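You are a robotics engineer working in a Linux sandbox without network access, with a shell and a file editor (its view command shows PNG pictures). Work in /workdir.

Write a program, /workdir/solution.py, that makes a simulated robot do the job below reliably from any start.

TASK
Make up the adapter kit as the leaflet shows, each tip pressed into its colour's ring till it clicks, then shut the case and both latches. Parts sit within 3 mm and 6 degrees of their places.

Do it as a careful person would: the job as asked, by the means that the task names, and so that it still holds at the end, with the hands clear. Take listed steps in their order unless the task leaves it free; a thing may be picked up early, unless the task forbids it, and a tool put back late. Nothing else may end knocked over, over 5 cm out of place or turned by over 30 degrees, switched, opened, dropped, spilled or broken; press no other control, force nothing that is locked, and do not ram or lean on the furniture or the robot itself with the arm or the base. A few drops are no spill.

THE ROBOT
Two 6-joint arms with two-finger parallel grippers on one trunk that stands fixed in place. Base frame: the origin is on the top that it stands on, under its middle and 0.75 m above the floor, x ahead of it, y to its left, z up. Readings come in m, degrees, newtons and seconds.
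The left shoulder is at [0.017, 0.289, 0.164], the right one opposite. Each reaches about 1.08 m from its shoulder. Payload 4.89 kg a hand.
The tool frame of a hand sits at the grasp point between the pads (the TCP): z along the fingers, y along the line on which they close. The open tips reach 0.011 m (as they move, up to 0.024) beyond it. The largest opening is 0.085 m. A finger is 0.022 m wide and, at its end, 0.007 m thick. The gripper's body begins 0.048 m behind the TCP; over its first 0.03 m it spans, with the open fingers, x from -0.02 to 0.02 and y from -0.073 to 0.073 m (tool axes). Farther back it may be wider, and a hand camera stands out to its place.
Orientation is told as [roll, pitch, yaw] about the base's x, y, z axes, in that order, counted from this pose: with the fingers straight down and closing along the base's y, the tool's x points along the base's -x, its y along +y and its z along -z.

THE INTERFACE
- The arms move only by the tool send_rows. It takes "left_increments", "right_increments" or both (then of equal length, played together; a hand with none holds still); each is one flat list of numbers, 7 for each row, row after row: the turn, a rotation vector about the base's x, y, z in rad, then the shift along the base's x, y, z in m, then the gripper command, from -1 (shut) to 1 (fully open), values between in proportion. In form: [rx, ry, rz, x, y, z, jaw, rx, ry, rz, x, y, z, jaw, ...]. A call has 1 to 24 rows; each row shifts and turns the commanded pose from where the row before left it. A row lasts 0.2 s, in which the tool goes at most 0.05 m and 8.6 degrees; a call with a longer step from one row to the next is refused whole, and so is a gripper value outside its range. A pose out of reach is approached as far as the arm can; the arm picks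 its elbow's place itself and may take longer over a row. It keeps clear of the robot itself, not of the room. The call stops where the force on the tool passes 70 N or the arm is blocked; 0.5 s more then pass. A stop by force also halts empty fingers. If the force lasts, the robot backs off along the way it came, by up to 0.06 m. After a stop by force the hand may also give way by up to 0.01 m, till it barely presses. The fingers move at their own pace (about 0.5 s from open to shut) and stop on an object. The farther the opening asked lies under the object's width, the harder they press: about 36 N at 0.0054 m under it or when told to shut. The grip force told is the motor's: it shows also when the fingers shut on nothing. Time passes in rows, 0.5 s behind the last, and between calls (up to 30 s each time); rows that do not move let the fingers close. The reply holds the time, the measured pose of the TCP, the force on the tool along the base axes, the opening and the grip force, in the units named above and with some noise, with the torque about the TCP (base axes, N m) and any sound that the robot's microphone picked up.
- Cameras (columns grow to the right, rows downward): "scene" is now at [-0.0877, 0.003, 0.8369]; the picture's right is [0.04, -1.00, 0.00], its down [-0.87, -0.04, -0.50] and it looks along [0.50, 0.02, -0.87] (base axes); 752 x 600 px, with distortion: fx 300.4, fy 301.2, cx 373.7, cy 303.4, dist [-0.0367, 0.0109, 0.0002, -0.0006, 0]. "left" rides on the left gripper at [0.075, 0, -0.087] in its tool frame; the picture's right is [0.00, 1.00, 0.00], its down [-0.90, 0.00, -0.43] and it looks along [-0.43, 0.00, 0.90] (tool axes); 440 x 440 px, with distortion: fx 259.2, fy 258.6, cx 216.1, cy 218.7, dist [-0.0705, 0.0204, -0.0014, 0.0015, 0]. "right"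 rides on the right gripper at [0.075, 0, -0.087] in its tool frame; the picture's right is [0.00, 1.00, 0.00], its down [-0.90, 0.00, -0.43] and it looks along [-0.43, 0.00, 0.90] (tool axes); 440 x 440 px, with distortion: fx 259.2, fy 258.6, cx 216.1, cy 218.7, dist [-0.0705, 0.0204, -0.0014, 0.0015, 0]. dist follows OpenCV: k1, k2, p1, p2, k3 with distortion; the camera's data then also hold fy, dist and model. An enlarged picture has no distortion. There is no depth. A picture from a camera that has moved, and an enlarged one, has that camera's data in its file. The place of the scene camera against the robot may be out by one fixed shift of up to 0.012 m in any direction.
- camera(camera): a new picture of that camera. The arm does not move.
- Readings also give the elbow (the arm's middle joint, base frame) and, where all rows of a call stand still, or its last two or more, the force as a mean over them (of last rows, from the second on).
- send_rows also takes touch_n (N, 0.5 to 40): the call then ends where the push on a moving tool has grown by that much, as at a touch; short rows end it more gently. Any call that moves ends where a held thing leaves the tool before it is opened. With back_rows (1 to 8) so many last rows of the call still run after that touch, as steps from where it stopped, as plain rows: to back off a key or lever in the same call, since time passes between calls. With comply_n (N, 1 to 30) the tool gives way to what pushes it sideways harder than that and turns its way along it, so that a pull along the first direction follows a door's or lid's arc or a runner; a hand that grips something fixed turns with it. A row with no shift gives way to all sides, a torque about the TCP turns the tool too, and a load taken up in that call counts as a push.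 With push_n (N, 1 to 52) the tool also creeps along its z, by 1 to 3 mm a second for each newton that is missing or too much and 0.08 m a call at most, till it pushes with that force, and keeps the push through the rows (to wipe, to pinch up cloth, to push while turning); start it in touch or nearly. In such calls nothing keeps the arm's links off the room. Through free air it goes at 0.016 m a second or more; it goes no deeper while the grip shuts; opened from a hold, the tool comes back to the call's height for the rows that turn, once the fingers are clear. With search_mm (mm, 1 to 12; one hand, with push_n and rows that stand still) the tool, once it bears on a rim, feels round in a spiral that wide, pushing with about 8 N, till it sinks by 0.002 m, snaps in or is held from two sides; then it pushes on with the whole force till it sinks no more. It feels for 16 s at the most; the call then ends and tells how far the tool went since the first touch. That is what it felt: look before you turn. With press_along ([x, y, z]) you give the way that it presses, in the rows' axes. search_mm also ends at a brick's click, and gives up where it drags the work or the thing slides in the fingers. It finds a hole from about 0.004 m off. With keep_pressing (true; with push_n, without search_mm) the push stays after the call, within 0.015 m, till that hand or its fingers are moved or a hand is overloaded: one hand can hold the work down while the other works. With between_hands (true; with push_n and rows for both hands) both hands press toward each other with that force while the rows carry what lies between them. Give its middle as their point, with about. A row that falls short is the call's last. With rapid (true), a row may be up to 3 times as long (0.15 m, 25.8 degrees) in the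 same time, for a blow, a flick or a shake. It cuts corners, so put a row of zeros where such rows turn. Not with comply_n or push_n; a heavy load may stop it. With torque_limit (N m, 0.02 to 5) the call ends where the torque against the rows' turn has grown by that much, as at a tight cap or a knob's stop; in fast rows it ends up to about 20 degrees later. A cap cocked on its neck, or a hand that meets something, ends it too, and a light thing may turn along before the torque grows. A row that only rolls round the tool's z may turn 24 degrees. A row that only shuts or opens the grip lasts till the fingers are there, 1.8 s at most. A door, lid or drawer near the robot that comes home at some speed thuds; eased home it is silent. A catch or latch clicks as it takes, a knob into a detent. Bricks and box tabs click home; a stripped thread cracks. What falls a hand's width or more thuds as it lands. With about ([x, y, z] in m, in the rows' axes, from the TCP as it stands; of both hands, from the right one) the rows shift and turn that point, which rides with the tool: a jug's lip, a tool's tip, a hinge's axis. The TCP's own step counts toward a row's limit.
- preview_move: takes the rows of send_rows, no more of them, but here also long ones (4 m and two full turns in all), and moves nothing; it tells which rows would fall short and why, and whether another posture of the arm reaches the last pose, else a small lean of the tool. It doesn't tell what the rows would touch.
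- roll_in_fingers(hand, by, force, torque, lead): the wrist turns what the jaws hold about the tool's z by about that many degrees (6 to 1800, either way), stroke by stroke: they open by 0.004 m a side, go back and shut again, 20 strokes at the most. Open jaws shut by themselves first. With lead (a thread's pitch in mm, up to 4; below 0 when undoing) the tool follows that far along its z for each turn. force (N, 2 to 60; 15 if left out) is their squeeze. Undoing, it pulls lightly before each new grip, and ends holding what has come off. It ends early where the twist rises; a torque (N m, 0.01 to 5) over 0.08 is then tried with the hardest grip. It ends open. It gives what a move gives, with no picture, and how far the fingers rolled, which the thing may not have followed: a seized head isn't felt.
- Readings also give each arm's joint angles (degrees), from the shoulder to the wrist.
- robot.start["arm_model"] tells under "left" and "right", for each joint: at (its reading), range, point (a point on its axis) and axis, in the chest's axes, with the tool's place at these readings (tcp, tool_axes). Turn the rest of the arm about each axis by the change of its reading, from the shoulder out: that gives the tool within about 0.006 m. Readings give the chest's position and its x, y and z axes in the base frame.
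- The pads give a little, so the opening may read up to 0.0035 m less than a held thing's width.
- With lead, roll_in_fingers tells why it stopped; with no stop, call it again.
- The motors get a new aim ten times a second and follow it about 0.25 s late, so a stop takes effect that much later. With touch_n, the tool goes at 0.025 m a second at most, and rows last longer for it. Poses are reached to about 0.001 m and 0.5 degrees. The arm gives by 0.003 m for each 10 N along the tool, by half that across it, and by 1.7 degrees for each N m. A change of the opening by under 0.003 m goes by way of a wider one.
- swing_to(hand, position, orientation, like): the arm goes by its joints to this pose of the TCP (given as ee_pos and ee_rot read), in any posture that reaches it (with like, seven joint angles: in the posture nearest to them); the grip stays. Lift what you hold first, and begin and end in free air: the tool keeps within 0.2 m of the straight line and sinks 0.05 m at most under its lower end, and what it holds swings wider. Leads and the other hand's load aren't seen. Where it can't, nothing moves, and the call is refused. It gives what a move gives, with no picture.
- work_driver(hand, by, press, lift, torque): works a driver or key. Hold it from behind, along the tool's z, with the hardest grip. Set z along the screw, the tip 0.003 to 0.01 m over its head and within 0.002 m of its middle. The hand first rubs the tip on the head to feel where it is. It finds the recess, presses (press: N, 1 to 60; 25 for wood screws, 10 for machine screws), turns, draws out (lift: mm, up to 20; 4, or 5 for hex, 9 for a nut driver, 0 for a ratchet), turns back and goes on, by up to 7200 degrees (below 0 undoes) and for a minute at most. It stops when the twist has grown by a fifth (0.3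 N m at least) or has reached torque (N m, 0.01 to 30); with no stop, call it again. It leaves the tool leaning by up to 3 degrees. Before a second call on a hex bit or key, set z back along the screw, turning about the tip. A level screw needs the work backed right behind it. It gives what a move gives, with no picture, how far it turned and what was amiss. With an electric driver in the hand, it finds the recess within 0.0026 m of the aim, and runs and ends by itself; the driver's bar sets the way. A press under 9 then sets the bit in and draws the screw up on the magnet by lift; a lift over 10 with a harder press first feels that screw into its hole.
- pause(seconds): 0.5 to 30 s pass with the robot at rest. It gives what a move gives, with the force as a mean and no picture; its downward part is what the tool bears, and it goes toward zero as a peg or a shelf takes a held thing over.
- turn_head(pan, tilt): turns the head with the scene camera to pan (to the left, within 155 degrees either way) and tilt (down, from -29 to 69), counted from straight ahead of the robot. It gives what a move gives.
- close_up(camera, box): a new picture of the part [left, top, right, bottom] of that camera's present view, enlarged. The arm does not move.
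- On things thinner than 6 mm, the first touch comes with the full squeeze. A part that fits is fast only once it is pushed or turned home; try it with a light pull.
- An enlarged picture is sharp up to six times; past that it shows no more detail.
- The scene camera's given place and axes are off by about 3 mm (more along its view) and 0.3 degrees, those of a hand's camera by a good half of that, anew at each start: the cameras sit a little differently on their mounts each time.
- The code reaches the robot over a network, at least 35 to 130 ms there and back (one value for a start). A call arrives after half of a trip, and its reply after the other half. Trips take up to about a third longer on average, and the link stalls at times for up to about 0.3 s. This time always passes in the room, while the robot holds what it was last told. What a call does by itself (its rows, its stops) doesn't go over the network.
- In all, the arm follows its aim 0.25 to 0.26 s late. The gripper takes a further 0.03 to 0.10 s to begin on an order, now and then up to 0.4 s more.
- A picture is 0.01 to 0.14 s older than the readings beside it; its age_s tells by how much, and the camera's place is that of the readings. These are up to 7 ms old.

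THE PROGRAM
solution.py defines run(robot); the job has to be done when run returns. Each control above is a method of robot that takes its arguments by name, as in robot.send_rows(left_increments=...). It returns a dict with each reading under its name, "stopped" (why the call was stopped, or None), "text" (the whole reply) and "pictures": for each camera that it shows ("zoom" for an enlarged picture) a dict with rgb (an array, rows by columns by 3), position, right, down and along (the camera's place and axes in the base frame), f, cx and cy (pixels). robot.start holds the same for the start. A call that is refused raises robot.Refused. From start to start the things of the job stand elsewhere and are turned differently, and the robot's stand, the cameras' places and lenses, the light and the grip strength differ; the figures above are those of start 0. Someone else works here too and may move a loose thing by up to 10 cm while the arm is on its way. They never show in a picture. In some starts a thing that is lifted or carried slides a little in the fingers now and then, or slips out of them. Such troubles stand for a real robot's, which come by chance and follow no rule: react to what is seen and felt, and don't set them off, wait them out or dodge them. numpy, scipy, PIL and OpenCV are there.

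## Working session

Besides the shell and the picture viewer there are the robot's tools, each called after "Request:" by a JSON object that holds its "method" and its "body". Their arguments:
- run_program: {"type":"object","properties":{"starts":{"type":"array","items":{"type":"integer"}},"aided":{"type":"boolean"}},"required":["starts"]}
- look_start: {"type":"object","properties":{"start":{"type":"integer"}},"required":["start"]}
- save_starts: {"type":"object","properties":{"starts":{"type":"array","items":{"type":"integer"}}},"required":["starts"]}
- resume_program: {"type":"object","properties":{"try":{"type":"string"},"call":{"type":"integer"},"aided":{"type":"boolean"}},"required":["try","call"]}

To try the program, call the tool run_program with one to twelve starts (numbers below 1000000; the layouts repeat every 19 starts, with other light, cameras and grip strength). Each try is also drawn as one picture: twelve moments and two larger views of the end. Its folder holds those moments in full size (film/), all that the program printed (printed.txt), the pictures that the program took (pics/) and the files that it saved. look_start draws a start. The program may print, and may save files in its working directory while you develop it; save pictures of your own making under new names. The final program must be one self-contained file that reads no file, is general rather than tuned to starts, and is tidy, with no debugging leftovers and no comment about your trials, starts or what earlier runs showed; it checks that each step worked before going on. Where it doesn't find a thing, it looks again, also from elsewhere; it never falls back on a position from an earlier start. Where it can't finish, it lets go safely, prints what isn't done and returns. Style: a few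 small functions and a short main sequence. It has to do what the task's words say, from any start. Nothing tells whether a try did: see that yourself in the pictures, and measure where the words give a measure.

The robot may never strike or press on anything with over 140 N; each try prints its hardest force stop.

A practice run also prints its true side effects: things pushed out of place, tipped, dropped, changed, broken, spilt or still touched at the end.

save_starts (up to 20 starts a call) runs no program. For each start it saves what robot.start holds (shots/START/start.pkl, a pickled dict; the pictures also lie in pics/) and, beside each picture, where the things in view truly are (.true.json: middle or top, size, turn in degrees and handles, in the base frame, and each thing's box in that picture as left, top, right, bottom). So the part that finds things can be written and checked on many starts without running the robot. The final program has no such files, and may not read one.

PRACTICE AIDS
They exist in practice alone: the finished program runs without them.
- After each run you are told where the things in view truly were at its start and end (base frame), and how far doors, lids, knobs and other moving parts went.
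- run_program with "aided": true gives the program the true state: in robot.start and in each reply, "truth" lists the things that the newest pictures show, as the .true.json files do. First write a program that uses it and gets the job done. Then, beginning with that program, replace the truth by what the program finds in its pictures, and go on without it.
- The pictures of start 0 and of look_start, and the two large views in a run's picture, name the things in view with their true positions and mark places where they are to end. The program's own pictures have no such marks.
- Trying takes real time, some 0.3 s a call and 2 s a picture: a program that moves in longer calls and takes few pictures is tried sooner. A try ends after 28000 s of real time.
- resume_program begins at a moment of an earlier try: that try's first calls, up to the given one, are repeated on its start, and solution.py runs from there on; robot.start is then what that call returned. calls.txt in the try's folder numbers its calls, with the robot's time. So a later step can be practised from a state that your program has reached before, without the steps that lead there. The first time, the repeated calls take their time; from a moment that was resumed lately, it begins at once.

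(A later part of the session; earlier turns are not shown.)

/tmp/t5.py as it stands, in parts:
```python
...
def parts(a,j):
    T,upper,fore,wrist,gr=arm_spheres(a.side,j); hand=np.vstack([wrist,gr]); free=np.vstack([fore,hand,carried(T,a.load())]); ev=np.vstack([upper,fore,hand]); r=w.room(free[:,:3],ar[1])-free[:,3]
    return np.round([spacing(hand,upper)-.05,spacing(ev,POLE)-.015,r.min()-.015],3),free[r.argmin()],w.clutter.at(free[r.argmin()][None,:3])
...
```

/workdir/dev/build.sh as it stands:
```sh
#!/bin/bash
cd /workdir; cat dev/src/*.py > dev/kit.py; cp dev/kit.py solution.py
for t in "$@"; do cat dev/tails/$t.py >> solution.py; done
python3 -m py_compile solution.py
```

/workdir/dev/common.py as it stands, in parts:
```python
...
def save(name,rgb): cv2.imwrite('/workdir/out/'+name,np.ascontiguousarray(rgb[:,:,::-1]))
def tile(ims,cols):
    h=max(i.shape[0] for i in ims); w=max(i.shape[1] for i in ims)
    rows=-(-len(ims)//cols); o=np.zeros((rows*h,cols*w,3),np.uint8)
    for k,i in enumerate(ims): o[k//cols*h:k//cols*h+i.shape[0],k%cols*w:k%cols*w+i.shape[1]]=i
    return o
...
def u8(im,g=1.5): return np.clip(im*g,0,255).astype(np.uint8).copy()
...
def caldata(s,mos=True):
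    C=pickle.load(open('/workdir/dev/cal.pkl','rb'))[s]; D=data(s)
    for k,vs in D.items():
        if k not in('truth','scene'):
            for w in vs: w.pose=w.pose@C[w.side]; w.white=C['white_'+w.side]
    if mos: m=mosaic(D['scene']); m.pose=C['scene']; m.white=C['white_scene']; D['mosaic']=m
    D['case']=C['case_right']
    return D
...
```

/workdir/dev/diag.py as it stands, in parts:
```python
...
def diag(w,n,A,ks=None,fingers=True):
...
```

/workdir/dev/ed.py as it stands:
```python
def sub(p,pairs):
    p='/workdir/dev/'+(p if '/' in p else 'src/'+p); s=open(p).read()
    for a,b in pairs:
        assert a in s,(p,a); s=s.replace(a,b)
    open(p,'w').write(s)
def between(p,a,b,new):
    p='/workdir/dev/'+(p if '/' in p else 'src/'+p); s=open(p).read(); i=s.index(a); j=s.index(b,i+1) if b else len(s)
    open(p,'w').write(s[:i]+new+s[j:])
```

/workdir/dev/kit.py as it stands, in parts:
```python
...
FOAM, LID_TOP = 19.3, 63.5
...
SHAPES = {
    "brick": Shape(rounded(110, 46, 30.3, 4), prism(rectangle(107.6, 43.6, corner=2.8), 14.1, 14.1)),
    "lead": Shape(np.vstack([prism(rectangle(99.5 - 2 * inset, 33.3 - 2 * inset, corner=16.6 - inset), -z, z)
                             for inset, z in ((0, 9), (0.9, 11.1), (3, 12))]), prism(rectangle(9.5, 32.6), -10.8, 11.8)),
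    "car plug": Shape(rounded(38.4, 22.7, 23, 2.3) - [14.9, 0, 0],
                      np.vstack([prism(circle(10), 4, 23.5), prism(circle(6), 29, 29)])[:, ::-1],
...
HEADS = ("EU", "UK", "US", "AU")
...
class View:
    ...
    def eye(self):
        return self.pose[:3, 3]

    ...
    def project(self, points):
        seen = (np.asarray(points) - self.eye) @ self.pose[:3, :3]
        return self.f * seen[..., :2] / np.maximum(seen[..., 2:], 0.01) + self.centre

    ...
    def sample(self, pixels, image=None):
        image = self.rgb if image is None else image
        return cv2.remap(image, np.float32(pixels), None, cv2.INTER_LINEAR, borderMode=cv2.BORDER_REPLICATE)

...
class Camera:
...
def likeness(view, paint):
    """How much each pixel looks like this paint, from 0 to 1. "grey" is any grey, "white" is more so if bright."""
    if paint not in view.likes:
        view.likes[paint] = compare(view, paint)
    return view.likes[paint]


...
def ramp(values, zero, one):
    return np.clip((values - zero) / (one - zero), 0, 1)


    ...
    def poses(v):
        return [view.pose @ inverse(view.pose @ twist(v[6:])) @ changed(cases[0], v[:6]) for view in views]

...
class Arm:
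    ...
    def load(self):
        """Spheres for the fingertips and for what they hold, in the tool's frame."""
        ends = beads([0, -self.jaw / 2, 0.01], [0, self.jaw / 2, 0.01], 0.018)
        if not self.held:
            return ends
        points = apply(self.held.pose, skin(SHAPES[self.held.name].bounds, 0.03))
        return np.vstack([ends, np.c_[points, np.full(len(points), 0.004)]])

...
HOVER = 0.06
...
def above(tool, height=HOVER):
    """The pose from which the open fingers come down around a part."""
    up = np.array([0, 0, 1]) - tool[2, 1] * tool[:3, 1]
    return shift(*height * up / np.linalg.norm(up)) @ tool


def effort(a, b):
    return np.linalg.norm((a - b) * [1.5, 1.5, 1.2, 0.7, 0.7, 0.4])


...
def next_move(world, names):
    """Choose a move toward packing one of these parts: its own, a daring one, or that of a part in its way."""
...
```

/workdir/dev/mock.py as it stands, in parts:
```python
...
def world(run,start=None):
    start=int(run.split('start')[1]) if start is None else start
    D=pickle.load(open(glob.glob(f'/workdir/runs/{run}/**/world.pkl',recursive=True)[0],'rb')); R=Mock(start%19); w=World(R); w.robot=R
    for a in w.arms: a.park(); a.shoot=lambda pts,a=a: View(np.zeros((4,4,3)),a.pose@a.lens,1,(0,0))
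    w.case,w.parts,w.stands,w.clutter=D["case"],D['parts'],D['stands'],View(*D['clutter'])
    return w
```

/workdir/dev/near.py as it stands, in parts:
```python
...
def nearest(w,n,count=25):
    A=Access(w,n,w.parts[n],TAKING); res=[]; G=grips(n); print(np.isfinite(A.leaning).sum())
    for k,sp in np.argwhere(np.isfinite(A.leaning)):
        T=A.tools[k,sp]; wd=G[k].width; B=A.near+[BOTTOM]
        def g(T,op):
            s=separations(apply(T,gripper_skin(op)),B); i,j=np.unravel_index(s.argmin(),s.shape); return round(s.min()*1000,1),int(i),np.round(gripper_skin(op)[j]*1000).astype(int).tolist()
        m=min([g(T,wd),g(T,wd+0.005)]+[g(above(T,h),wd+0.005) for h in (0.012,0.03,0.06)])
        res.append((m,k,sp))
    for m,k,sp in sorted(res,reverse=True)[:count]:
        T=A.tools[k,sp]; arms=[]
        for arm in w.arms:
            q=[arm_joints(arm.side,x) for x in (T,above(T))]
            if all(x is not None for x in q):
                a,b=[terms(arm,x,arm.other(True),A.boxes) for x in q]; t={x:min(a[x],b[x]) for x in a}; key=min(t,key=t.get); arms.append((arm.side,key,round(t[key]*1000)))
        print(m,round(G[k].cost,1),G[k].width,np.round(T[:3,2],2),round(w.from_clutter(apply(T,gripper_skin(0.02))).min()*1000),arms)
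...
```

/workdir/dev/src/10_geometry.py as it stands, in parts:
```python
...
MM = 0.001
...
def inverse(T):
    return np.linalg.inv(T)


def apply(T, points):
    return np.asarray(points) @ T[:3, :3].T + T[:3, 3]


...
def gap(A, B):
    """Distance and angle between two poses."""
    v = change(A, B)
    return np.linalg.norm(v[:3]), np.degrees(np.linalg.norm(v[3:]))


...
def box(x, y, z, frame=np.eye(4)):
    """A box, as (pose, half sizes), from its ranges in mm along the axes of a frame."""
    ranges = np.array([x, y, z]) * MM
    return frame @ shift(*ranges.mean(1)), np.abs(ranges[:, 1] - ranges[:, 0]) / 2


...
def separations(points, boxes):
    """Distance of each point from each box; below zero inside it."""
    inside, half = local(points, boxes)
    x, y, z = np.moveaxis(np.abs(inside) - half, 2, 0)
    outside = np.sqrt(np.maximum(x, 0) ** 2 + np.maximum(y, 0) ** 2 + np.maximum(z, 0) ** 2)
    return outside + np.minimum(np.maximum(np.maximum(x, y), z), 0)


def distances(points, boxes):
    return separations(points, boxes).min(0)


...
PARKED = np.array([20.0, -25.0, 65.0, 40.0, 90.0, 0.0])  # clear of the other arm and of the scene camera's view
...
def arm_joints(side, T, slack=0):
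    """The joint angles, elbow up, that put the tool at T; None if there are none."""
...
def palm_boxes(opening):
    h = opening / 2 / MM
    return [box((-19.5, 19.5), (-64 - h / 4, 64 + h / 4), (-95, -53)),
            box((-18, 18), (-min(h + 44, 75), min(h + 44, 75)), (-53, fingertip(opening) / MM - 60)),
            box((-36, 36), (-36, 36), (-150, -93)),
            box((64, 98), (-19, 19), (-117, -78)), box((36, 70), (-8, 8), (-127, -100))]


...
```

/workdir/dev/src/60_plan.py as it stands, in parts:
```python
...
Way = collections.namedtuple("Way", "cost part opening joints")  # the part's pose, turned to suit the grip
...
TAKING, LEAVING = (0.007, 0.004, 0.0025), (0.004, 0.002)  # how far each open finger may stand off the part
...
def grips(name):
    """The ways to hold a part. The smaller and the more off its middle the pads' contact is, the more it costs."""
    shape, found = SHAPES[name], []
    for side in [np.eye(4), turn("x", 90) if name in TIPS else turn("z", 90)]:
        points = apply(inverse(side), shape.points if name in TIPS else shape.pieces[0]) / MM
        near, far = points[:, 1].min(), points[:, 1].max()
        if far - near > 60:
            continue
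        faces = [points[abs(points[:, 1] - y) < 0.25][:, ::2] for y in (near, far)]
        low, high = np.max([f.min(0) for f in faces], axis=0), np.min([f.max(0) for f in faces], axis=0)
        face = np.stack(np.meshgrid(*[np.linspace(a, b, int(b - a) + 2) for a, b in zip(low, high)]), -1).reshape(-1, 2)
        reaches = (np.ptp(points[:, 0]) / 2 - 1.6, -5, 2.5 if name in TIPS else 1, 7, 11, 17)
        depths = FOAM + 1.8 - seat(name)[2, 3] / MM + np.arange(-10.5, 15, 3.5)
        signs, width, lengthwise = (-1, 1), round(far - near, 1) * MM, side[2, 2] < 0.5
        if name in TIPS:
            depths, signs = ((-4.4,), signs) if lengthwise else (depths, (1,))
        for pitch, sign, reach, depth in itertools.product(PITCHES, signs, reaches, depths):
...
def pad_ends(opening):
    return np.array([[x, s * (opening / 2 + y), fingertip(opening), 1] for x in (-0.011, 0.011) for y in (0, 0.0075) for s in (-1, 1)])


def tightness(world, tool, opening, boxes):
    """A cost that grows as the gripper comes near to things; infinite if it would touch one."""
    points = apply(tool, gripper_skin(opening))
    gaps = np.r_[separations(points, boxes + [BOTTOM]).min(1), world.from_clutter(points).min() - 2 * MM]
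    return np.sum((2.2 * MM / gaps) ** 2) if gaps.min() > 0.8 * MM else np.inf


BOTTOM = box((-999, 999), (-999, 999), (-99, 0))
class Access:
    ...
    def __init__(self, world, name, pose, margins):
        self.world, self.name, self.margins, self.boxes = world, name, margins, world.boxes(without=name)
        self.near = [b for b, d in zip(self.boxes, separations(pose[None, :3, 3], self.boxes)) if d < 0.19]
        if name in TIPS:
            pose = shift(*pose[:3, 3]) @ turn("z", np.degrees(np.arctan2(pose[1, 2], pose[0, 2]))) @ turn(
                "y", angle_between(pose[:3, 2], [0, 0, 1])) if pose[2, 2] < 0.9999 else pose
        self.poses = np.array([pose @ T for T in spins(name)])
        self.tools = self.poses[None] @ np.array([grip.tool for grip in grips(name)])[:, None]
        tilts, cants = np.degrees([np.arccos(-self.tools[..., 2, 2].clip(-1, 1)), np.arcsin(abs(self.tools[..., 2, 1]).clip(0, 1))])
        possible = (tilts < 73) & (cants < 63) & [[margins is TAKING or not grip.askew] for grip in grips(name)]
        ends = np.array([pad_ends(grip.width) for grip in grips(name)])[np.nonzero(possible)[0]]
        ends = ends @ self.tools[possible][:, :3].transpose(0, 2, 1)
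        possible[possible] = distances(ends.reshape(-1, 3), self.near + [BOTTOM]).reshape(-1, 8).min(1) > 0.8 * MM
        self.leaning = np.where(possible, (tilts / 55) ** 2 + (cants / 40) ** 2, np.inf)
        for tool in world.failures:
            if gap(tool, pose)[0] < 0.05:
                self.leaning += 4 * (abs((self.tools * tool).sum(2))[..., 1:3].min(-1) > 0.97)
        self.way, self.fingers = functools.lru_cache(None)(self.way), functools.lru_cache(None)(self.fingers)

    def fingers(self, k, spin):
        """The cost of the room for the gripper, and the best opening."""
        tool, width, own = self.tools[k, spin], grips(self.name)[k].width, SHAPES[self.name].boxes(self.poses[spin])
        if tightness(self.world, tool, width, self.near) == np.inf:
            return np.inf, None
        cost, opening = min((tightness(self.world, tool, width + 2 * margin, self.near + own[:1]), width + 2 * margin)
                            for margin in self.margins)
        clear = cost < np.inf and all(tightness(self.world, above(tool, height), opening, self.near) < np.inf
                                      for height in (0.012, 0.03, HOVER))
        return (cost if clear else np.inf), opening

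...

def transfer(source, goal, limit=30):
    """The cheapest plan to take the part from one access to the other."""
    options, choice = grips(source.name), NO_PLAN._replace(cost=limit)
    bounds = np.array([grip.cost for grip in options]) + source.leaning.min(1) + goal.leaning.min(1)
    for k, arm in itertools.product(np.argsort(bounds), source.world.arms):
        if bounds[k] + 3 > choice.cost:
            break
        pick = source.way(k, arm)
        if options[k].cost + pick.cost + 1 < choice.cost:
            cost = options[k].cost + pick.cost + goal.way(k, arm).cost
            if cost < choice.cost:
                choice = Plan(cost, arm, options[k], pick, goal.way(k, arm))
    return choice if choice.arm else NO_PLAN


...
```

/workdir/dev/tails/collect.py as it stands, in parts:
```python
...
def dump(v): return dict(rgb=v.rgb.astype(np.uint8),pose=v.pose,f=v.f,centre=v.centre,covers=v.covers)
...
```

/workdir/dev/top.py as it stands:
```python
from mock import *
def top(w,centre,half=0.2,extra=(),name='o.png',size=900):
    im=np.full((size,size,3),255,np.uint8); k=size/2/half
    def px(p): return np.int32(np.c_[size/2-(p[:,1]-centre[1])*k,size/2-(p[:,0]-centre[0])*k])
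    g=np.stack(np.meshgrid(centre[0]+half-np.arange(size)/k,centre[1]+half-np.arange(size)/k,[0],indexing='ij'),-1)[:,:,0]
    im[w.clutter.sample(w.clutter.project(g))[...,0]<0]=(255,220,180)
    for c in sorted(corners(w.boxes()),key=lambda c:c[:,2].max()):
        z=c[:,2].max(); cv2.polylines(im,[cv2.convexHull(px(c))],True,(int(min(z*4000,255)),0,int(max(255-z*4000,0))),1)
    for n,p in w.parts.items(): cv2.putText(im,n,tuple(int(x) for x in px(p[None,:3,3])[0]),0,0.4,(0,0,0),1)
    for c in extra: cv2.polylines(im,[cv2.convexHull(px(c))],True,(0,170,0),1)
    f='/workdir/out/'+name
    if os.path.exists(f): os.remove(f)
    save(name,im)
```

```bash
cd /workdir/dev; export OMP_NUM_THREADS=1
python3 - <<'E'
from ed import *
sub('10_geometry.py',[("""            box((-36, 36), (-36, 36), (-150, -93)),
""","""            box((-29, 29), (-36, 36), (-160, -67)), box((-38, 38), (-23, 23), (-160, -85)),
            box((-55, -38), (-19, 19), (-128, -83)),
"""),
("""def distances(points, boxes):
    return separations(points, boxes).min(0)
""","""def distances(points, boxes):
    return np.concatenate([separations(points[k:k + 1000], boxes).min(0) for k in range(0, max(len(points), 1), 1000)])
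""")])
sub('60_plan.py',[("""        if far - near > 60:
            continue
""","""        if np.ptp(apply(inverse(side), shape.points)[:, 1]) > 0.06:
            continue
"""),
("self.leaning += 4 * (abs((self.tools * tool)","self.leaning += 10 * (abs((self.tools * tool)")])
between('60_plan.py',"        self.tools = self.poses[None]","    def fingers(self","""        tools = np.float32(self.poses[None, :, :3]) @ np.float32([grip.tool for grip in grips(name)])[:, None]
        tilts = np.degrees(np.arccos(-tools[..., 2, 2].clip(-1, 1)))
        cants = np.degrees(np.arcsin(abs(tools[..., 2, 1]).clip(0, 1)))
        possible = (tilts < 73) & (cants < 63) & [[margins is TAKING or not grip.askew] for grip in grips(name)]
        ends = np.float32([pad_ends(grip.width) for grip in grips(name)])[np.nonzero(possible)[0]]
        ends = (ends @ tools[possible].transpose(0, 2, 1)).reshape(-1, 3)
        possible[possible] = distances(ends, self.near + [BOTTOM]).reshape(-1, 8).min(1) > 0.8 * MM
        self.leaning = np.where(possible, (tilts / 55) ** 2 + (cants / 40) ** 2, np.inf)
        for tool in world.failures:
            if gap(tool, pose)[0] < 0.05:
                self.leaning += 10 * (abs((tools[..., 1:3] * tool[:3, 1:3]).sum(2)).min(2) > 0.97)
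        self.rooms, self.ways = {}, {}

""")
between('60_plan.py',"    def fingers(self","def transfer(",'''    def fingers(self, tool, width, part):
        """The cost of the room for the gripper, and the best opening."""
        if tightness(self.world, tool, width, self.near) == np.inf:
            return np.inf, None
        boxes = self.near + SHAPES[self.name].boxes(part)[:1]
        openings = [width + 2 * margin for margin in self.margins]
        cost, opening = min((tightness(self.world, tool, opening, boxes), opening) for opening in openings)
        clear = cost < np.inf and all(tightness(self.world, above(tool, height), opening, self.near) < np.inf
                                      for height in (0.012, 0.03, HOVER))
        return (cost if clear else np.inf), opening

    def way(self, k, arm):
        """The cheapest way for this arm to have grip number k on the part."""
        if (k, arm) in self.ways:
            return self.ways[k, arm]
        grip, other, options, choice = grips(self.name)[k], arm.other(parked=True), [], Way(np.inf, None, None, None)
        for spin in np.flatnonzero(self.leaning[k] < np.inf):
            tool = self.poses[spin] @ grip.tool
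            low, high = arm_joints(arm.side, tool), arm_joints(arm.side, above(tool))
            if low is not None and high is not None:
                options.append((self.leaning[k, spin] + effort(high, PARKED) / 250, spin, tool, low, high))
        for cost, spin, tool, low, high in sorted(options):
            slack = min(arm.slack(q, other, self.boxes) for q in (low, high)) if cost + 0.8 < choice.cost else 0
            if slack > 0:
                if (k, spin) not in self.rooms:
                    self.rooms[k, spin] = self.fingers(tool, grip.width, self.poses[spin])
                room, opening = self.rooms[k, spin]
                if cost + room + ramp(slack, 0.02, 0) < choice.cost:
                    choice = Way(cost + room + ramp(slack, 0.02, 0), self.poses[spin], opening, high)
        self.ways[k, arm] = choice
        return choice


''')
sub('./near.py',[("T=A.tools[k,sp]","T=A.poses[sp]@G[k].tool")])
E
grep -n "tools" diag.py evalflow.py mcdrop.py; cat diag.py evalflow.py; ./build.sh full extra dbg
(timeout 500 python3 getworld.py 028_start7 400 AU7 > /dev/null &  timeout 500 python3 getworld.py 028_start13 400 car13 >/dev/null; wait); tail -32 /workdir/runs/028_start7/log.txt | cut -c1-190
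```

```text
diag.py:15:            tool=A.tools[k,sp]; lo,hi=arm_joints(arm.side,tool),arm_joints(arm.side,above(tool))
import sys
from mock import *
def terms(arm,joints,other,boxes):
    T, upper, fore, wrist, gripper = arm_spheres(arm.side, joints); w=arm.world
    hand = np.vstack([wrist, gripper]); free = np.vstack([fore, wrist]); every = np.vstack([upper, fore, hand])
    p,r=free[:,:3],free[:,3]
    return dict(self=spacing(hand, upper) - 0.036, pole=spacing(every, TRUNK) - 0.012, other=spacing(every, other) - 0.038,
      boxes=(distances(p,boxes)-r).min()-0.015, clutter=(w.from_clutter(p)-r).min()-0.015, table=(p[:,2]-r).min()-0.015, upper=(distances(upper[-16:, :3], boxes) - upper[-16:, 3]).min() - 0.02)
def diag(w,n,A,ks=None,fingers=True):
    for arm in w.arms:
        res=[]; other=arm.other(parked=True); tot=ik=0
        for k,sp in np.argwhere(np.isfinite(A.leaning)):
            if ks is not None and k not in ks: continue
            tot+=1
            tool=A.tools[k,sp]; lo,hi=arm_joints(arm.side,tool),arm_joints(arm.side,above(tool))
            if lo is None or hi is None: continue
            ik+=1
            if fingers and A.fingers(k,sp)[0]==np.inf: continue
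            a,b=terms(arm,lo,other,A.boxes),terms(arm,hi,other,A.boxes); t={x:min(a[x],b[x]) for x in a}; key=min(t,key=t.get)
            res.append((round(t[key]*1000),key,round(angle_between(tool[:3,2],[0,0,-1]))))
        res.sort(reverse=True); seen=[]
        for r in res:
            if r[1:] not in [x[1:] for x in seen]: seen.append(r)
        print('  ',arm.side,tot,'ik',ik,'fingers',len(res),seen[:5])
if __name__=='__main__':
  for a in sys.argv[1:]:
    s,n=a.split(':'); s=int(s); w=world(f'off/{s}',s)
    for m in ORDER[:ORDER.index(n)]: w.parts[m]=w.case@seat(m); w.packed.append(m)
    print(s,n,np.round(w.parts[n][:3,3]*1000),round(heading(w.parts[n])),np.round(w.parts[n][:3,2],2)); diag(w,n,Access(w,n,w.parts[n],(0.007,0.004,0.0025)))
"offline run of the whole sequence with perfect sight"
import sys,time,traceback
from mock import *
from multiprocessing import Pool
cv2.setNumThreads(1)
def one(s):
    w=world(f'off/{s}',s); R=w.robot; out=[]; R.floor=0; calls=[0]; t0=time.process_time()
    if s==9: w.parts['green']=shift(0.395,-0.11,0.006)@turn('z',176+90)@turn('y',90)@shift(z=0.005)
    send=R.send_rows
    def sr(**k):
        r=send(**k); r['text']='heard: click snap'; calls[0]+=1
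        for a in SIDES: r[a+'_opening']=max(r[a+'_opening'],R.floor)
        return r
    R.send_rows=sr
    def tk(world,name,plan):
        R.floor=plan.grip.width
        if world.daring: out.append('daring '+name)
        return TAKE(world,name,plan)
    def ins(self,name,near):
        views=[]
        for _ in range(2): views.append(self.look(around(name,near),views))
        return Fit(1,name,near,FLAT)
    World.look_over=lambda s:out.append('look_over')
    kit.take=tk; World.shows=lambda *a:True; World.inspect=ins; kit.rate=lambda *a:1; kit.refine=lambda sh,p,*a,**k:(p,[1]); kit.print=lambda *a:out.append(' '.join(map(str,a)))
    Arm.lower=lambda self,goal,force,slow=8,beyond=0: LOWER(self,goal,force,slow,0)
    try:
        for n in ORDER:
            try: w.inspect(n,w.parts[n])
            except Trouble as e: out.append(f'inspect {n}: {e}')
        rows0=R.rows
        for names in LEAFLET:
            try: pack(w,names)
            except Trouble as e:
                out.append(str(e))
                for n in names:
                    if n not in w.packed: w.parts[n]=w.case@seat(n); w.clicked.add(n)
        R.floor=0; assert shut_lid(w)
        for x in (-80,80): assert shut_latch(w,x)
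        for a in w.arms: a.park()
    except Exception as e: out.append(traceback.format_exc()[-600:])
    print(s,f'cpu {time.process_time()-t0:.0f}s rows {rows0}+{R.rows-rows0} calls {calls[0]}',dict(collections.Counter(out)),flush=True)
TAKE,LOWER=kit.take,Arm.lower
if __name__=='__main__': Pool(2,maxtasksperchild=1).map(one,[int(a) for a in sys.argv[1:]] or range(19),1)
 196  435     fit shows US [0.0, -0.8, -0.6] [-0.0, -0.1, -0.1] [0.84] truth-belief [0.3, -0.7, -0.2] tilt 0/0 yaw -91.0/-90
 196  435     rate US 0.75
 196  435 seat_part (_,left,US,_) -> None 
 196  435 choose (_,AU) -> (None,False) 
 196  435 choose (_,AU) -> (None,False) 
 196  435 choose (_,AU) -> (None,False) 
 196  435 next_move (_,(AU)) -> (None,None,False) 6s
 196  435 choose (_,AU) -> (None,False) 
 196  435 choose (_,AU) -> (None,False) 
 196  435 make_room (_,_) -> False 4s
 196  435 choose (_,AU) -> (None,False) 
 196  435 choose (_,AU) -> (None,False) 
 196  435 choose (_,AU) -> (None,False) 
 196  435 next_move (_,(AU)) -> (None,None,False) 6s
 196  435 choose (_,AU) -> (None,False) 
 196  435 choose (_,AU) -> (None,False) 
 196  435 make_room (_,_) -> False 4s
 196  435 choose (_,AU) -> (None,False) 
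 196  435 choose (_,AU) -> (None,False) 
 196  435 choose (_,AU) -> (None,False) 
 196  435 next_move (_,(AU)) -> (None,None,False) 5s
 196  435 choose (_,AU) -> (None,False) 
 196  435 choose (_,AU) -> (None,False) 
 196  435 make_room (_,_) -> False 4s
 196  435 choose (_,AU) -> (None,False) 
 196  435 choose (_,AU) -> (None,False) 
 196  435 choose (_,AU) -> (None,False) 
 196  435 next_move (_,(AU)) -> (None,None,False) 5s
 196  435 choose (_,AU) -> (None,False) 
 196  435 choose (_,AU) -> (None,False) 
 196  435 make_room (_,_) -> False 4s
 196  435 pack (_,(US,AU)) TROUBLE a step of the leaflet cannot be finished
```

```bash
cd /workdir/dev; export OMP_NUM_THREADS=1; python3 - <<'E'
from ed import *
sub('./diag.py',[("tool=A.tools[k,sp]","tool=A.poses[sp]@grips(n)[k].tool"),("A.fingers(k,sp)[0]","A.fingers(tool,grips(n)[k].width,A.poses[sp])[0]")])
import pickle,glob,numpy as np
for n in ('AU7','car13'):
    f=f'/workdir/runs/off/{n}/world.pkl';D=pickle.load(open(f,'rb')); T=np.eye(4); T[1,3]=-0.0025; D['stands'][0]=D['stands'][0]@T; pickle.dump(D,open(f,'wb'))
E
grep "found AU\|found car" /workdir/runs/028_start7/log.txt /workdir/runs/028_start13/log.txt
cat > t1.py <<'E'
from top import *
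from near import nearest
w=world('off/AU7',7); print(w.parts['AU'].round(3)); print(w.packed)
nearest(w,'AU',12)
top(w,[0.4,-0.3],0.2,name='a.png',size=600)
w=world('off/car13',13); print(w.parts['car plug'].round(3)); nearest(w,'car plug',8); p=next_move(w,['car plug']); print(p[0],p[1].cost,p[1].grip,p[2],w.daring)
top(w,[0.4,0.3],0.2,name='b.png',size=600)
save('o.png',tile([cv2.imread('/workdir/out/'+n)[:,:,::-1] for n in('a.png','b.png')],2))
E
rm /workdir/out/o.png; python3 t1.py
```

```text
/workdir/runs/028_start7/log.txt:  44   92     found AU 0.79 truth-belief [0.1, 0.7, 0.0] tilt 90/90 yaw -97.0/-97
/workdir/runs/028_start7/log.txt:  58  134     found car plug 0.64 truth-belief [-0.3, 0.5, 0.5] tilt 0/0 yaw -93.0/-93
/workdir/runs/028_start13/log.txt:  41   80     found AU 0.79 truth-belief [0.5, 0.7, 0.6] tilt 0/0 yaw -149.0/-149
/workdir/runs/028_start13/log.txt:  53  108     found car plug 0.63 truth-belief [0.6, 0.6, 0.5] tilt 0/0 yaw 60.0/60
/workdir/runs/028_start13/log.txt: 216  446     found car plug 0.67 truth-belief [0.1, 0.0, 0.5] tilt 0/0 yaw 57.0/57
/workdir/runs/028_start13/log.txt: 228  470     found car plug 0.71 truth-belief [0.2, 0.7, 0.5] tilt 0/0 yaw 56.0/56
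/workdir/runs/028_start13/log.txt: 238  485     found car plug 0.7 truth-belief [0.9, 0.5, -0.5] tilt 0/0 yaw 55.0/55
/workdir/runs/028_start13/log.txt: 250  515     found car plug 0.68 truth-belief [0.4, 0.1, -0.5] tilt 0/0 yaw 54.0/54
[[-0.122 -0.     0.993  0.463]
 [-0.993  0.    -0.122 -0.345]
 [-0.    -1.    -0.     0.017]
 [ 0.     0.     0.     1.   ]]
['lead', 'brick', 'UK', 'EU', 'US']
700
(np.float64(22.0), 23, [11, 26, 23]) 5.2 0.038 [-0.  0. -1.] -68 [('left', 'clutter', -71)]
(np.float64(22.0), 23, [11, 26, 23]) 3.7 0.038 [-0.  0. -1.] -65 [('left', 'clutter', -71)]
(np.float64(22.0), 23, [11, 26, 23]) 11.3 0.038 [-0.26  0.03 -0.97] -98 []
(np.float64(22.0), 23, [11, 26, 23]) 6.7 0.038 [-0.26  0.03 -0.97] -96 []
(np.float64(22.0), 23, [11, 26, 23]) 4.6 0.038 [-0.26  0.03 -0.97] -94 []
(np.float64(22.0), 23, [11, 26, 23]) 13.0 0.038 [-0.5   0.06 -0.87] -106 []
(np.float64(22.0), 23, [11, 26, 23]) 7.4 0.038 [-0.5   0.06 -0.87] -106 []
(np.float64(22.0), 23, [11, 26, 23]) 4.6 0.038 [-0.5   0.06 -0.87] -104 []
(np.float64(22.0), 23, [11, 26, 23]) 9.3 0.038 [-0.7   0.09 -0.71] -113 []
(np.float64(22.0), 23, [11, 26, 23]) 5.2 0.038 [-0.7   0.09 -0.71] -111 []
(np.float64(22.0), 23, [11, -26, 23]) 10.6 0.038 [ 0.57 -0.07 -0.82] 18 [('left', 'clutter', 44), ('right', 'self', 25)]
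(np.float64(22.0), 23, [11, -26, 23]) 5.0 0.038 [ 0.57 -0.07 -0.82] 22 [('left', 'clutter', 47), ('right', 'self', 22)]
[[ 0.594 -0.805 -0.     0.417]
 [ 0.805  0.594  0.     0.302]
 [-0.    -0.     1.     0.011]
 [ 0.     0.     0.     1.   ]]
2012
(np.float64(14.8), 9, [-11, 21, 24]) 8.3 0.0227 [-0.51 -0.7  -0.5 ] -67 [('left', 'clutter', -137)]
(np.float64(14.0), 17, [11, 22, 24]) 12.2 0.023 [-0.55 -0.46 -0.7 ] -55 [('left', 'clutter', -121)]
(np.float64(14.0), 17, [-11, -22, 24]) 12.2 0.023 [-0.55 -0.46 -0.7 ] -47 [('left', 'clutter', -121)]
(np.float64(13.5), 9, [0, 21, 24]) 5.3 0.0227 [-0.3  -0.4  -0.87] -28 [('left', 'clutter', -84)]
(np.float64(13.5), 9, [0, -21, 24]) 5.3 0.0227 [-0.3  -0.4  -0.87] -48 [('left', 'clutter', -84)]
(np.float64(13.4), 9, [7, -21, 24]) 5.2 0.0227 [-0.42 -0.57 -0.71] -56 [('left', 'clutter', -109)]
(np.float64(13.4), 9, [-7, 21, 24]) 5.2 0.0227 [-0.42 -0.57 -0.71] -46 [('left', 'clutter', -109)]
(np.float64(12.9), 17, [11, -19, 24]) 6.8 0.0227 [-0.42 -0.57 -0.71] -60 [('left', 'clutter', -111)]
car plug 15.017123503395023 Grip(cost=np.float64(8.146992160598613), tool=array([[-9.84807753e-01, -3.01536896e-02, -1.71010072e-01,
         5.08895109e-03],
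       [-6.11387456e-19,  9.84807753e-01, -1.73648178e-01,
         3.27104591e-03],
       [ 1.73648178e-01, -1.71010072e-01, -9.69846310e-01,
         2.33807007e-02],
       [ 0.00000000e+00,  0.00000000e+00,  0.00000000e+00,
         1.00000000e+00]]), width=np.float64(0.023), askew=True) False 0
```

View /workdir/out/o.png

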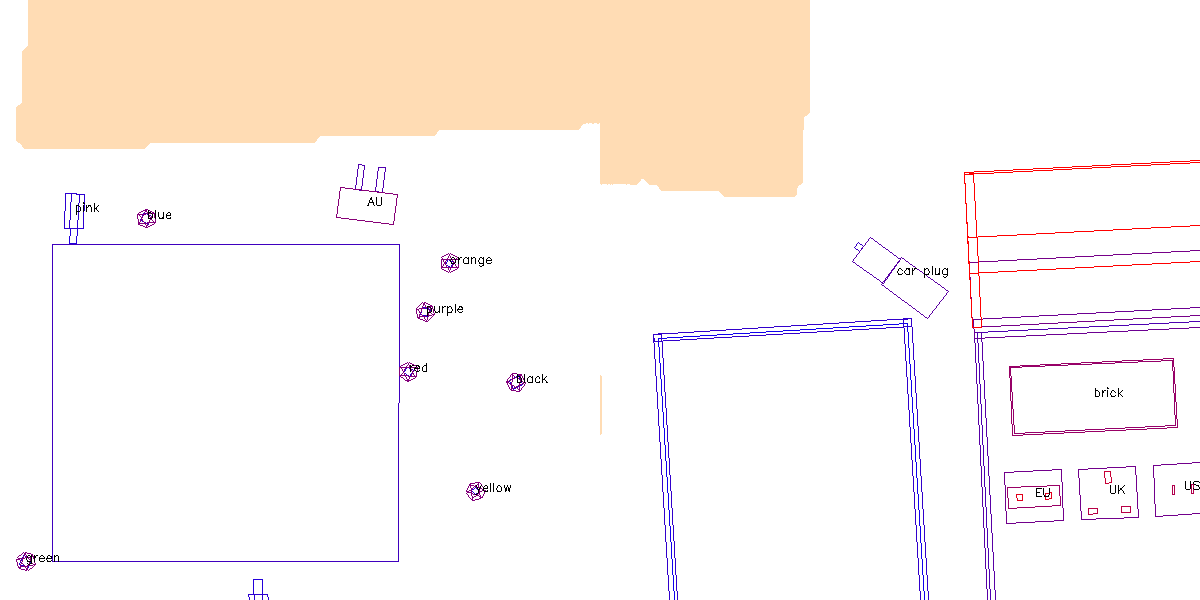

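```bash
cd /workdir/dev; grep -v "recognise" /workdir/runs/028_start9/log.txt | cut -c1-170; cat /workdir/runs/028_start9/printed.txt; grep -n "truth" /workdir/runs/028_start9/calls.txt | head -2
```

```text
  11    7 look_over (_) -> None 5s
  28   43     found lead 0.64 truth-belief [0.3, 0.1, -0.0] tilt 0/0 yaw -91.0/89
  28   43 inspect (_,lead,[354.6 304.7 15.0 y90 t0]) -> (0.637,lead,[355.7 303.9 16.0 y89 t0],..) 
  32   51     found brick 0.68 truth-belief [0.4, 0.3, -0.1] tilt 0/0 yaw -88.0/92
  32   51 inspect (_,brick,[426.8 310.1 17.0 y90 t0]) -> (0.684,brick,[424.6 308.7 19.1 y92 t0],..) 
  38   67     found US 0.78 truth-belief [0.0, -0.1, -0.0] tilt 0/0 yaw 131.0/-49
  38   67 inspect (_,UK,[303.0 -404.9 19.0 y30 t0]) -> (0.782,US,[307.0 -408.9 10.2 y-49 t0],..) 
  42   76     found UK 0.74 truth-belief [0.4, -0.3, 0.0] tilt 0/0 yaw -154.0/-154
  42   76 inspect (_,UK,[389.8 -387.2 19.0 y30 t0]) -> (0.739,UK,[394.6 -390.7 10.2 y-154 t0],..) 
  48   95     found car plug 0.67 truth-belief [-0.3, -0.3, 0.5] tilt 0/0 yaw 93.0/93
  48   95 inspect (_,car plug,[270.4 330.4 16.0 y90 t0]) -> (0.674,car plug,[270.3 336.5 15.5 y93 t0],..) 
  55  116     found pink 0.52 truth-belief [-0.2, 0.6, 0.5] tilt 0/0 yaw 131.0/150
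  55  116 inspect (_,pink,[211.0 -304.8 19.0 y150 t0]) -> (0.516,pink,[210.2 -304.6 21.5 y150 t0],..) 5s
  61  136     found red 0.65 truth-belief [0.4, -0.3, 0.5] tilt 0/0 yaw 119.0/0
  61  136 inspect (_,red,[462.5 -53.1 19.0 y0 t0]) -> (0.65,red,[464.6 -53.7 21.5 y0 t0],..) 
  65  146     found yellow 0.57 truth-belief [0.6, 0.0, 0.5] tilt 0/0 yaw -159.0/2
  65  146 inspect (_,yellow,[430.7 -444.3 19.0 y150 t0]) -> (0.565,yellow,[429.4 -443.0 21.5 y2 t0],..) 3s
  69  153     found white 0.63 truth-belief [0.1, -0.5, 0.0] tilt 90/90 yaw 179.0/-1
  69  153 inspect (_,white,[446.2 -365.1 19.0 y90 t0]) -> (0.635,white,[454.0 -369.5 6.0 y-1 t90],..) 
  80  186 inspect (_,black,[431.9 -216.8 19.0 y120 t0]) -> None 20s
  84  202     found teal 0.69 truth-belief [-0.1, -0.0, 0.5] tilt 0/0 yaw -123.0/150
  84  202 inspect (_,teal,[205.5 -270.4 19.0 y150 t0]) -> (0.685,teal,[205.1 -270.0 21.5 y150 t0],..) 
  89  213     found blue 0.59 truth-belief [-0.4, 0.2, 0.5] tilt 0/0 yaw -77.0/4
  89  213 inspect (_,blue,[203.6 -189.2 19.0 y120 t0]) -> (0.593,blue,[201.4 -190.2 21.5 y4 t0],..) 
  93  220     found purple 0.54 truth-belief [0.1, 0.2, 0.5] tilt 0/0 yaw -146.0/1
  93  220 inspect (_,purple,[211.1 -220.6 19.0 y150 t0]) -> (0.536,purple,[209.9 -220.2 21.5 y1 t0],..) 
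 100  236     found AU 0.72 truth-belief [-0.5, -0.1, 0.7] tilt 31/32 yaw -69.0/-69
 100  236 inspect (_,EU,[448.2 -210.7 19.0 y30 t0]) -> (0.715,AU,[447.1 -211.0 20.3 y-69 t32],..) 4s
 105  253     found EU 0.83 truth-belief [-0.2, 0.2, 0.8] tilt 0/0 yaw -90.0/90
 105  253 inspect (_,EU,[385.6 -179.4 19.0 y0 t0]) -> (0.832,EU,[383.2 -178.2 26.2 y90 t0],..) 5s
 110  271     found orange 0.53 truth-belief [-0.2, -0.5, 0.5] tilt 0/0 yaw 118.0/33
 110  271 inspect (_,orange,[425.2 -107.9 19.0 y30 t0]) -> (0.533,orange,[425.2 -105.5 21.5 y33 t0],..) 
 117  288 inspect (_,black,[421.9 246.2 19.0 y30 t0]) -> None 
 123  301 inspect (_,black,[376.2 -1.1 19.0 y90 t0]) -> None 4s
 132  322 inspect (_,black,[65.1 -483.4 19.0 y150 t0]) -> None 
 139  337 inspect (_,black,[90.8 -480.7 19.0 y0 t0]) -> None 6s
 158  378 inspect (_,black,[95.2 -360.2 19.0 y150 t0]) -> None 16s
 170  414 inspect (_,black,[114.1 -373.4 19.0 y150 t0]) -> None 17s
 181  448 inspect (_,black,[359.6 -178.9 19.0 y90 t0]) -> None 6s
 188  467 inspect (_,black,[369.5 -199.7 19.0 y150 t0]) -> None 6s
 188  467 inspect (_,green,[390.6 -113.9 19.0 y90 t0]) TROUBLE no place to look from
 188  467 survey (_,..) TROUBLE no place to look from
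no place to look from
Not done: lead, brick, UK, EU, US, AU, car plug, pink, red, orange, yellow, white, black, green, teal, blue, purple, lid, first latch, second latch
real 740 cpu 129 calls 189 troubles 2
```

Request:
{"method": "look_start", "body": {"start": 9}}

```text
time: 0.0
left_ee_pos: [0.5594, -0.0438, 0.3214]
left_ee_rot: [0.0, 0.0, 0.0]
left_wrist_force: [0.4, -0.2, 0.0]
left_torque: [-0.02, -0.01, 0.03]
left_opening: 0.0852
left_grasp_force: 0.0
left_joint angles: [31.5, 24.5, 0.0, 63.6, 88.1, 90.0, 31.5]
left_elbow: [0.2081, 0.322, 0.5513]
right_ee_pos: [0.4276, -0.4998, 0.2948]
right_ee_rot: [-0.1, -0.1, 0.0]
right_wrist_force: [-0.3, -0.1, 0.1]
right_torque: [0.01, 0.04, -0.01]
right_opening: 0.0855
right_grasp_force: 0.1
right_joint angles: [-33.1, -19.2, 0.0, 113.4, 94.3, 90.1, -33.1]
right_elbow: [-0.0548, -0.3395, 0.5661]
chest position: [-0.0001, -0.0, 0.1638]
chest axes: [[1.0, -0.0002, 0.0], [0.0002, 1.0, 0.0], [0.0, 0.0, 1.0]]
head pan, tilt: [-1.3, 62.5]
pictures: runs/030_start9/pics/000_scene.png, runs/030_start9/pics/000_right.png, runs/030_start9/pics/000_left.png
```

```bash
cd /workdir/dev; export OMP_NUM_THREADS=1; cat > t1.py <<'E'
from mock import *
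D=caldata(9); m=D['mosaic']; os.remove('/workdir/out/o.png'); save('o.png',u8(m.rgb[100:760,150:1550],1.5))
for k,t in D['truth'].items() if isinstance(D['truth'],dict) else [(t['name'],t) for t in D['truth']]: print(k,t['centre'],t.get('tilt'))
E
python3 t1.py
```

```text
kit case [0.275, 0.067, 0.011] 0
white power brick [0.425, 0.309, 0.019] 0
tied white lead [0.356, 0.304, 0.016] 0
black car plug [0.27, 0.336, 0.016] 0
slant pin mains head [0.451, -0.211, 0.028] 31
round pin mains head [0.383, -0.178, 0.041] 0
flat pin mains head [0.307, -0.409, 0.018] 0
three pin mains head [0.395, -0.391, 0.021] 0
white barrel tip [0.454, -0.375, 0.006] 90
yellow barrel tip [0.43, -0.443, 0.017] 0
orange barrel tip [0.425, -0.106, 0.017] 0
red barrel tip [0.465, -0.054, 0.017] 0
purple barrel tip [0.21, -0.22, 0.017] 0
blue barrel tip [0.201, -0.19, 0.017] 0
teal barrel tip [0.205, -0.27, 0.017] 0
green barrel tip [0.395, -0.11, 0.006] 90
pink barrel tip [0.21, -0.304, 0.017] 0
```

View /workdir/out/o.png

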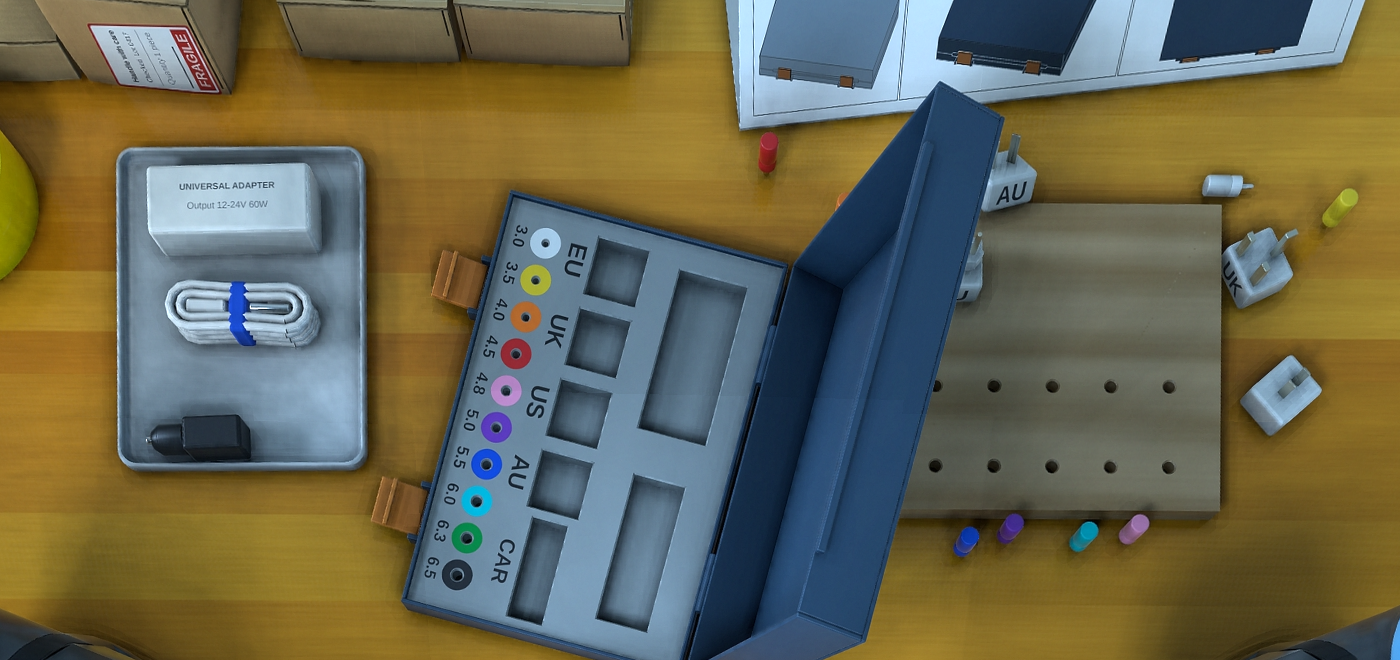

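```bash
cd /workdir/dev; export OMP_NUM_THREADS=1; cat > t1.py <<'E'
from mock import *
for r in ('028_start9','027_start9'):
    s,calls=pickle.load(open(f'/workdir/runs/{r}/tape.pkl','rb'))
    for i,(n,k,c) in enumerate(calls):
        for t in c.get('truth') or []:
            if t['name']=='black barrel tip': print(r,i+1,n,t['centre'],t['tilt'])
w=world('off/9',9); print(w.parts['black'].round(3))
E
python3 t1.py | head -40; grep -l "black barrel" /workdir/shots/{9,28,47}/pics/*.true.json; cat mkworlds.py
```

```text
[[1.    0.    0.    0.419]
 [0.    1.    0.    0.246]
 [0.    0.    1.    0.021]
 [0.    0.    0.    1.   ]]
from mock import *
from multiprocessing import Pool
cv2.setNumThreads(1)
def one(s):
    D=caldata(s); m=D['mosaic']; TR={NAME[k]:t for k,t in D['truth'].items() if k in NAME}; K={v:k for k,v in NAME.items()}
    w=World(Mock(s)); w.case=D['case']; blank(m); w.scene=m; w.map_table(); out=[]
    for n in ORDER:
        t=TR.get(n)
        if t is None:
            sc,P=spot(m,n,w.free(m,n,[])); P=shift(*m.at_height(m.project(P[:3,3]),0.0215))
        else:
            pts=SHAPES[n].points; P=shift(*t['centre'])@turn('z',t['yaw'])@shift(*-(pts.min(0)+pts.max(0))/2)
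            if t['tilt']>3 and len(D.get(K[n],[]))>1:
                f,lead=recognise([n],D[K[n]],shift(*t['centre']),w.boxes()); P=f.pose; out.append((n,round(f.score,2),round(angle_between(P[:3,2],[0,0,1])),t['tilt']))
            elif t['tilt']>3: out.append((n,'no views'))
        w.parts[n]=P
    w.clutter=find_clutter(m,w.boxes()); os.makedirs(f'/workdir/runs/off/{s}',exist_ok=True)
    pickle.dump(dict(parts=w.parts,case=w.case,stands=w.stands,clutter=(w.clutter.rgb,w.clutter.pose,w.clutter.f,w.clutter.centre)),open(f'/workdir/runs/off/{s}/world.pkl','wb'))
    print(s,str(out).replace('np.float64',''),flush=True)
Pool(2).map(one,range(19),1)grep: /workdir/shots/28/pics/*.true.json: No such file or directory
grep: /workdir/shots/47/pics/*.true.json: No such file or directory
```

```bash
cd /workdir/dev; export OMP_NUM_THREADS=1; cat > t1.py <<'E'
from mock import *
ims=[]
for s in range(0,19):
    D=caldata(s); m=D['mosaic']; w=world(f'off/{s}',s); likeness(m,'white')
    def b(P): return m.sample(m.project(P)[None],m.bright)[0]
    g=np.stack(np.meshgrid(np.arange(-135,135,3),np.r_[-25:-14:3,14:155:3],[FOAM]),-1).reshape(-1,3)*MM
    foam=b(apply(w.case,g)); tr=b(apply(w.stands[1],np.stack(np.meshgrid(np.arange(-100,100,3),np.arange(-75,75,3),[4]),-1).reshape(-1,3)*MM))
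    hs=[np.median(b(apply(w.parts[n],np.array([[x,y,10] for x in(-14,0,14) for y in(-12,12)])*MM))) for n in HEADS]
    br=np.median(b(apply(w.parts['brick'],np.array([[x,y,15] for x in(-40,0,40) for y in(-15,15)])*MM)))
    print(s,'foam',np.percentile(foam,[50,90,99]).round(2),'tray',np.percentile(tr,[25,50]).round(2),'brick',br.round(2),'heads',np.round(hs,2),'tip',b(w.parts['white'][None,:3,3]+[0,0,0.005]).round(2))
E
python3 t1.py
```

```text
0 foam [0.93 1.02 1.05] tray [0.88 1.  ] brick 1.62 heads [0.86 1.02 1.95 1.47] tip [1.46]
1 foam [0.94 1.03 1.1 ] tray [0.96 1.08] brick 1.73 heads [1.32 1.08 1.37 1.25] tip [1.7]
2 foam [0.88 1.   1.05] tray [0.86 1.05] brick 1.56 heads [1.32 0.84 1.38 1.23] tip [1.61]
3 foam [0.76 0.99 1.05] tray [0.89 1.14] brick 1.67 heads [1.23 1.17 1.36 1.56] tip [1.42]
4 foam [0.89 1.01 1.06] tray [1.09 1.17] brick 1.55 heads [1.43 0.88 1.52 1.28] tip [1.7]
5 foam [0.94 1.   1.03] tray [0.92 1.08] brick 1.63 heads [1.17 1.02 1.33 1.45] tip [1.71]
6 foam [0.88 1.01 1.06] tray [0.98 1.08] brick 1.67 heads [1.   0.97 1.34 1.51] tip [1.43]
7 foam [0.96 1.12 1.16] tray [0.85 1.03] brick 1.81 heads [1.02 0.83 1.13 0.99] tip [1.48]
8 foam [0.89 1.01 1.06] tray [0.85 1.05] brick 1.59 heads [1.21 1.36 1.31 1.42] tip [1.69]
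9 foam [0.97 1.17 1.24] tray [0.94 1.15] brick 1.73 heads [0.68 0.98 1.35 0.93] tip [1.4]
10 foam [0.92 1.04 1.12] tray [0.96 1.09] brick 1.76 heads [1.66 0.99 1.33 1.32] tip [1.29]
11 foam [0.92 1.01 1.05] tray [0.82 1.  ] brick 1.63 heads [1.19 1.11 1.34 1.3 ] tip [1.2]
12 foam [0.94 1.02 1.09] tray [0.84 1.  ] brick 1.69 heads [1.07 0.8  1.46 1.64] tip [1.45]
13 foam [0.89 1.02 1.1 ] tray [0.88 1.14] brick 1.65 heads [1.08 1.22 1.33 1.25] tip [1.4]
14 foam [0.93 1.03 1.11] tray [0.94 1.08] brick 1.65 heads [0.87 0.88 1.34 1.58] tip [1.5]
15 foam [0.91 1.03 1.11] tray [0.85 1.05] brick 1.74 heads [1.2  1.06 1.59 1.71] tip [1.65]
16 foam [0.91 1.04 1.11] tray [0.86 1.09] brick 1.63 heads [1.11 1.29 1.1  1.54] tip [1.54]
17 foam [0.9  1.01 1.06] tray [0.98 1.12] brick 1.61 heads [1.14 1.02 1.33 1.22] tip [1.44]
18 foam [0.93 1.05 1.11] tray [1.16 1.34] brick 1.75 heads [1.26 1.01 1.3  1.33] tip [1.53]
```

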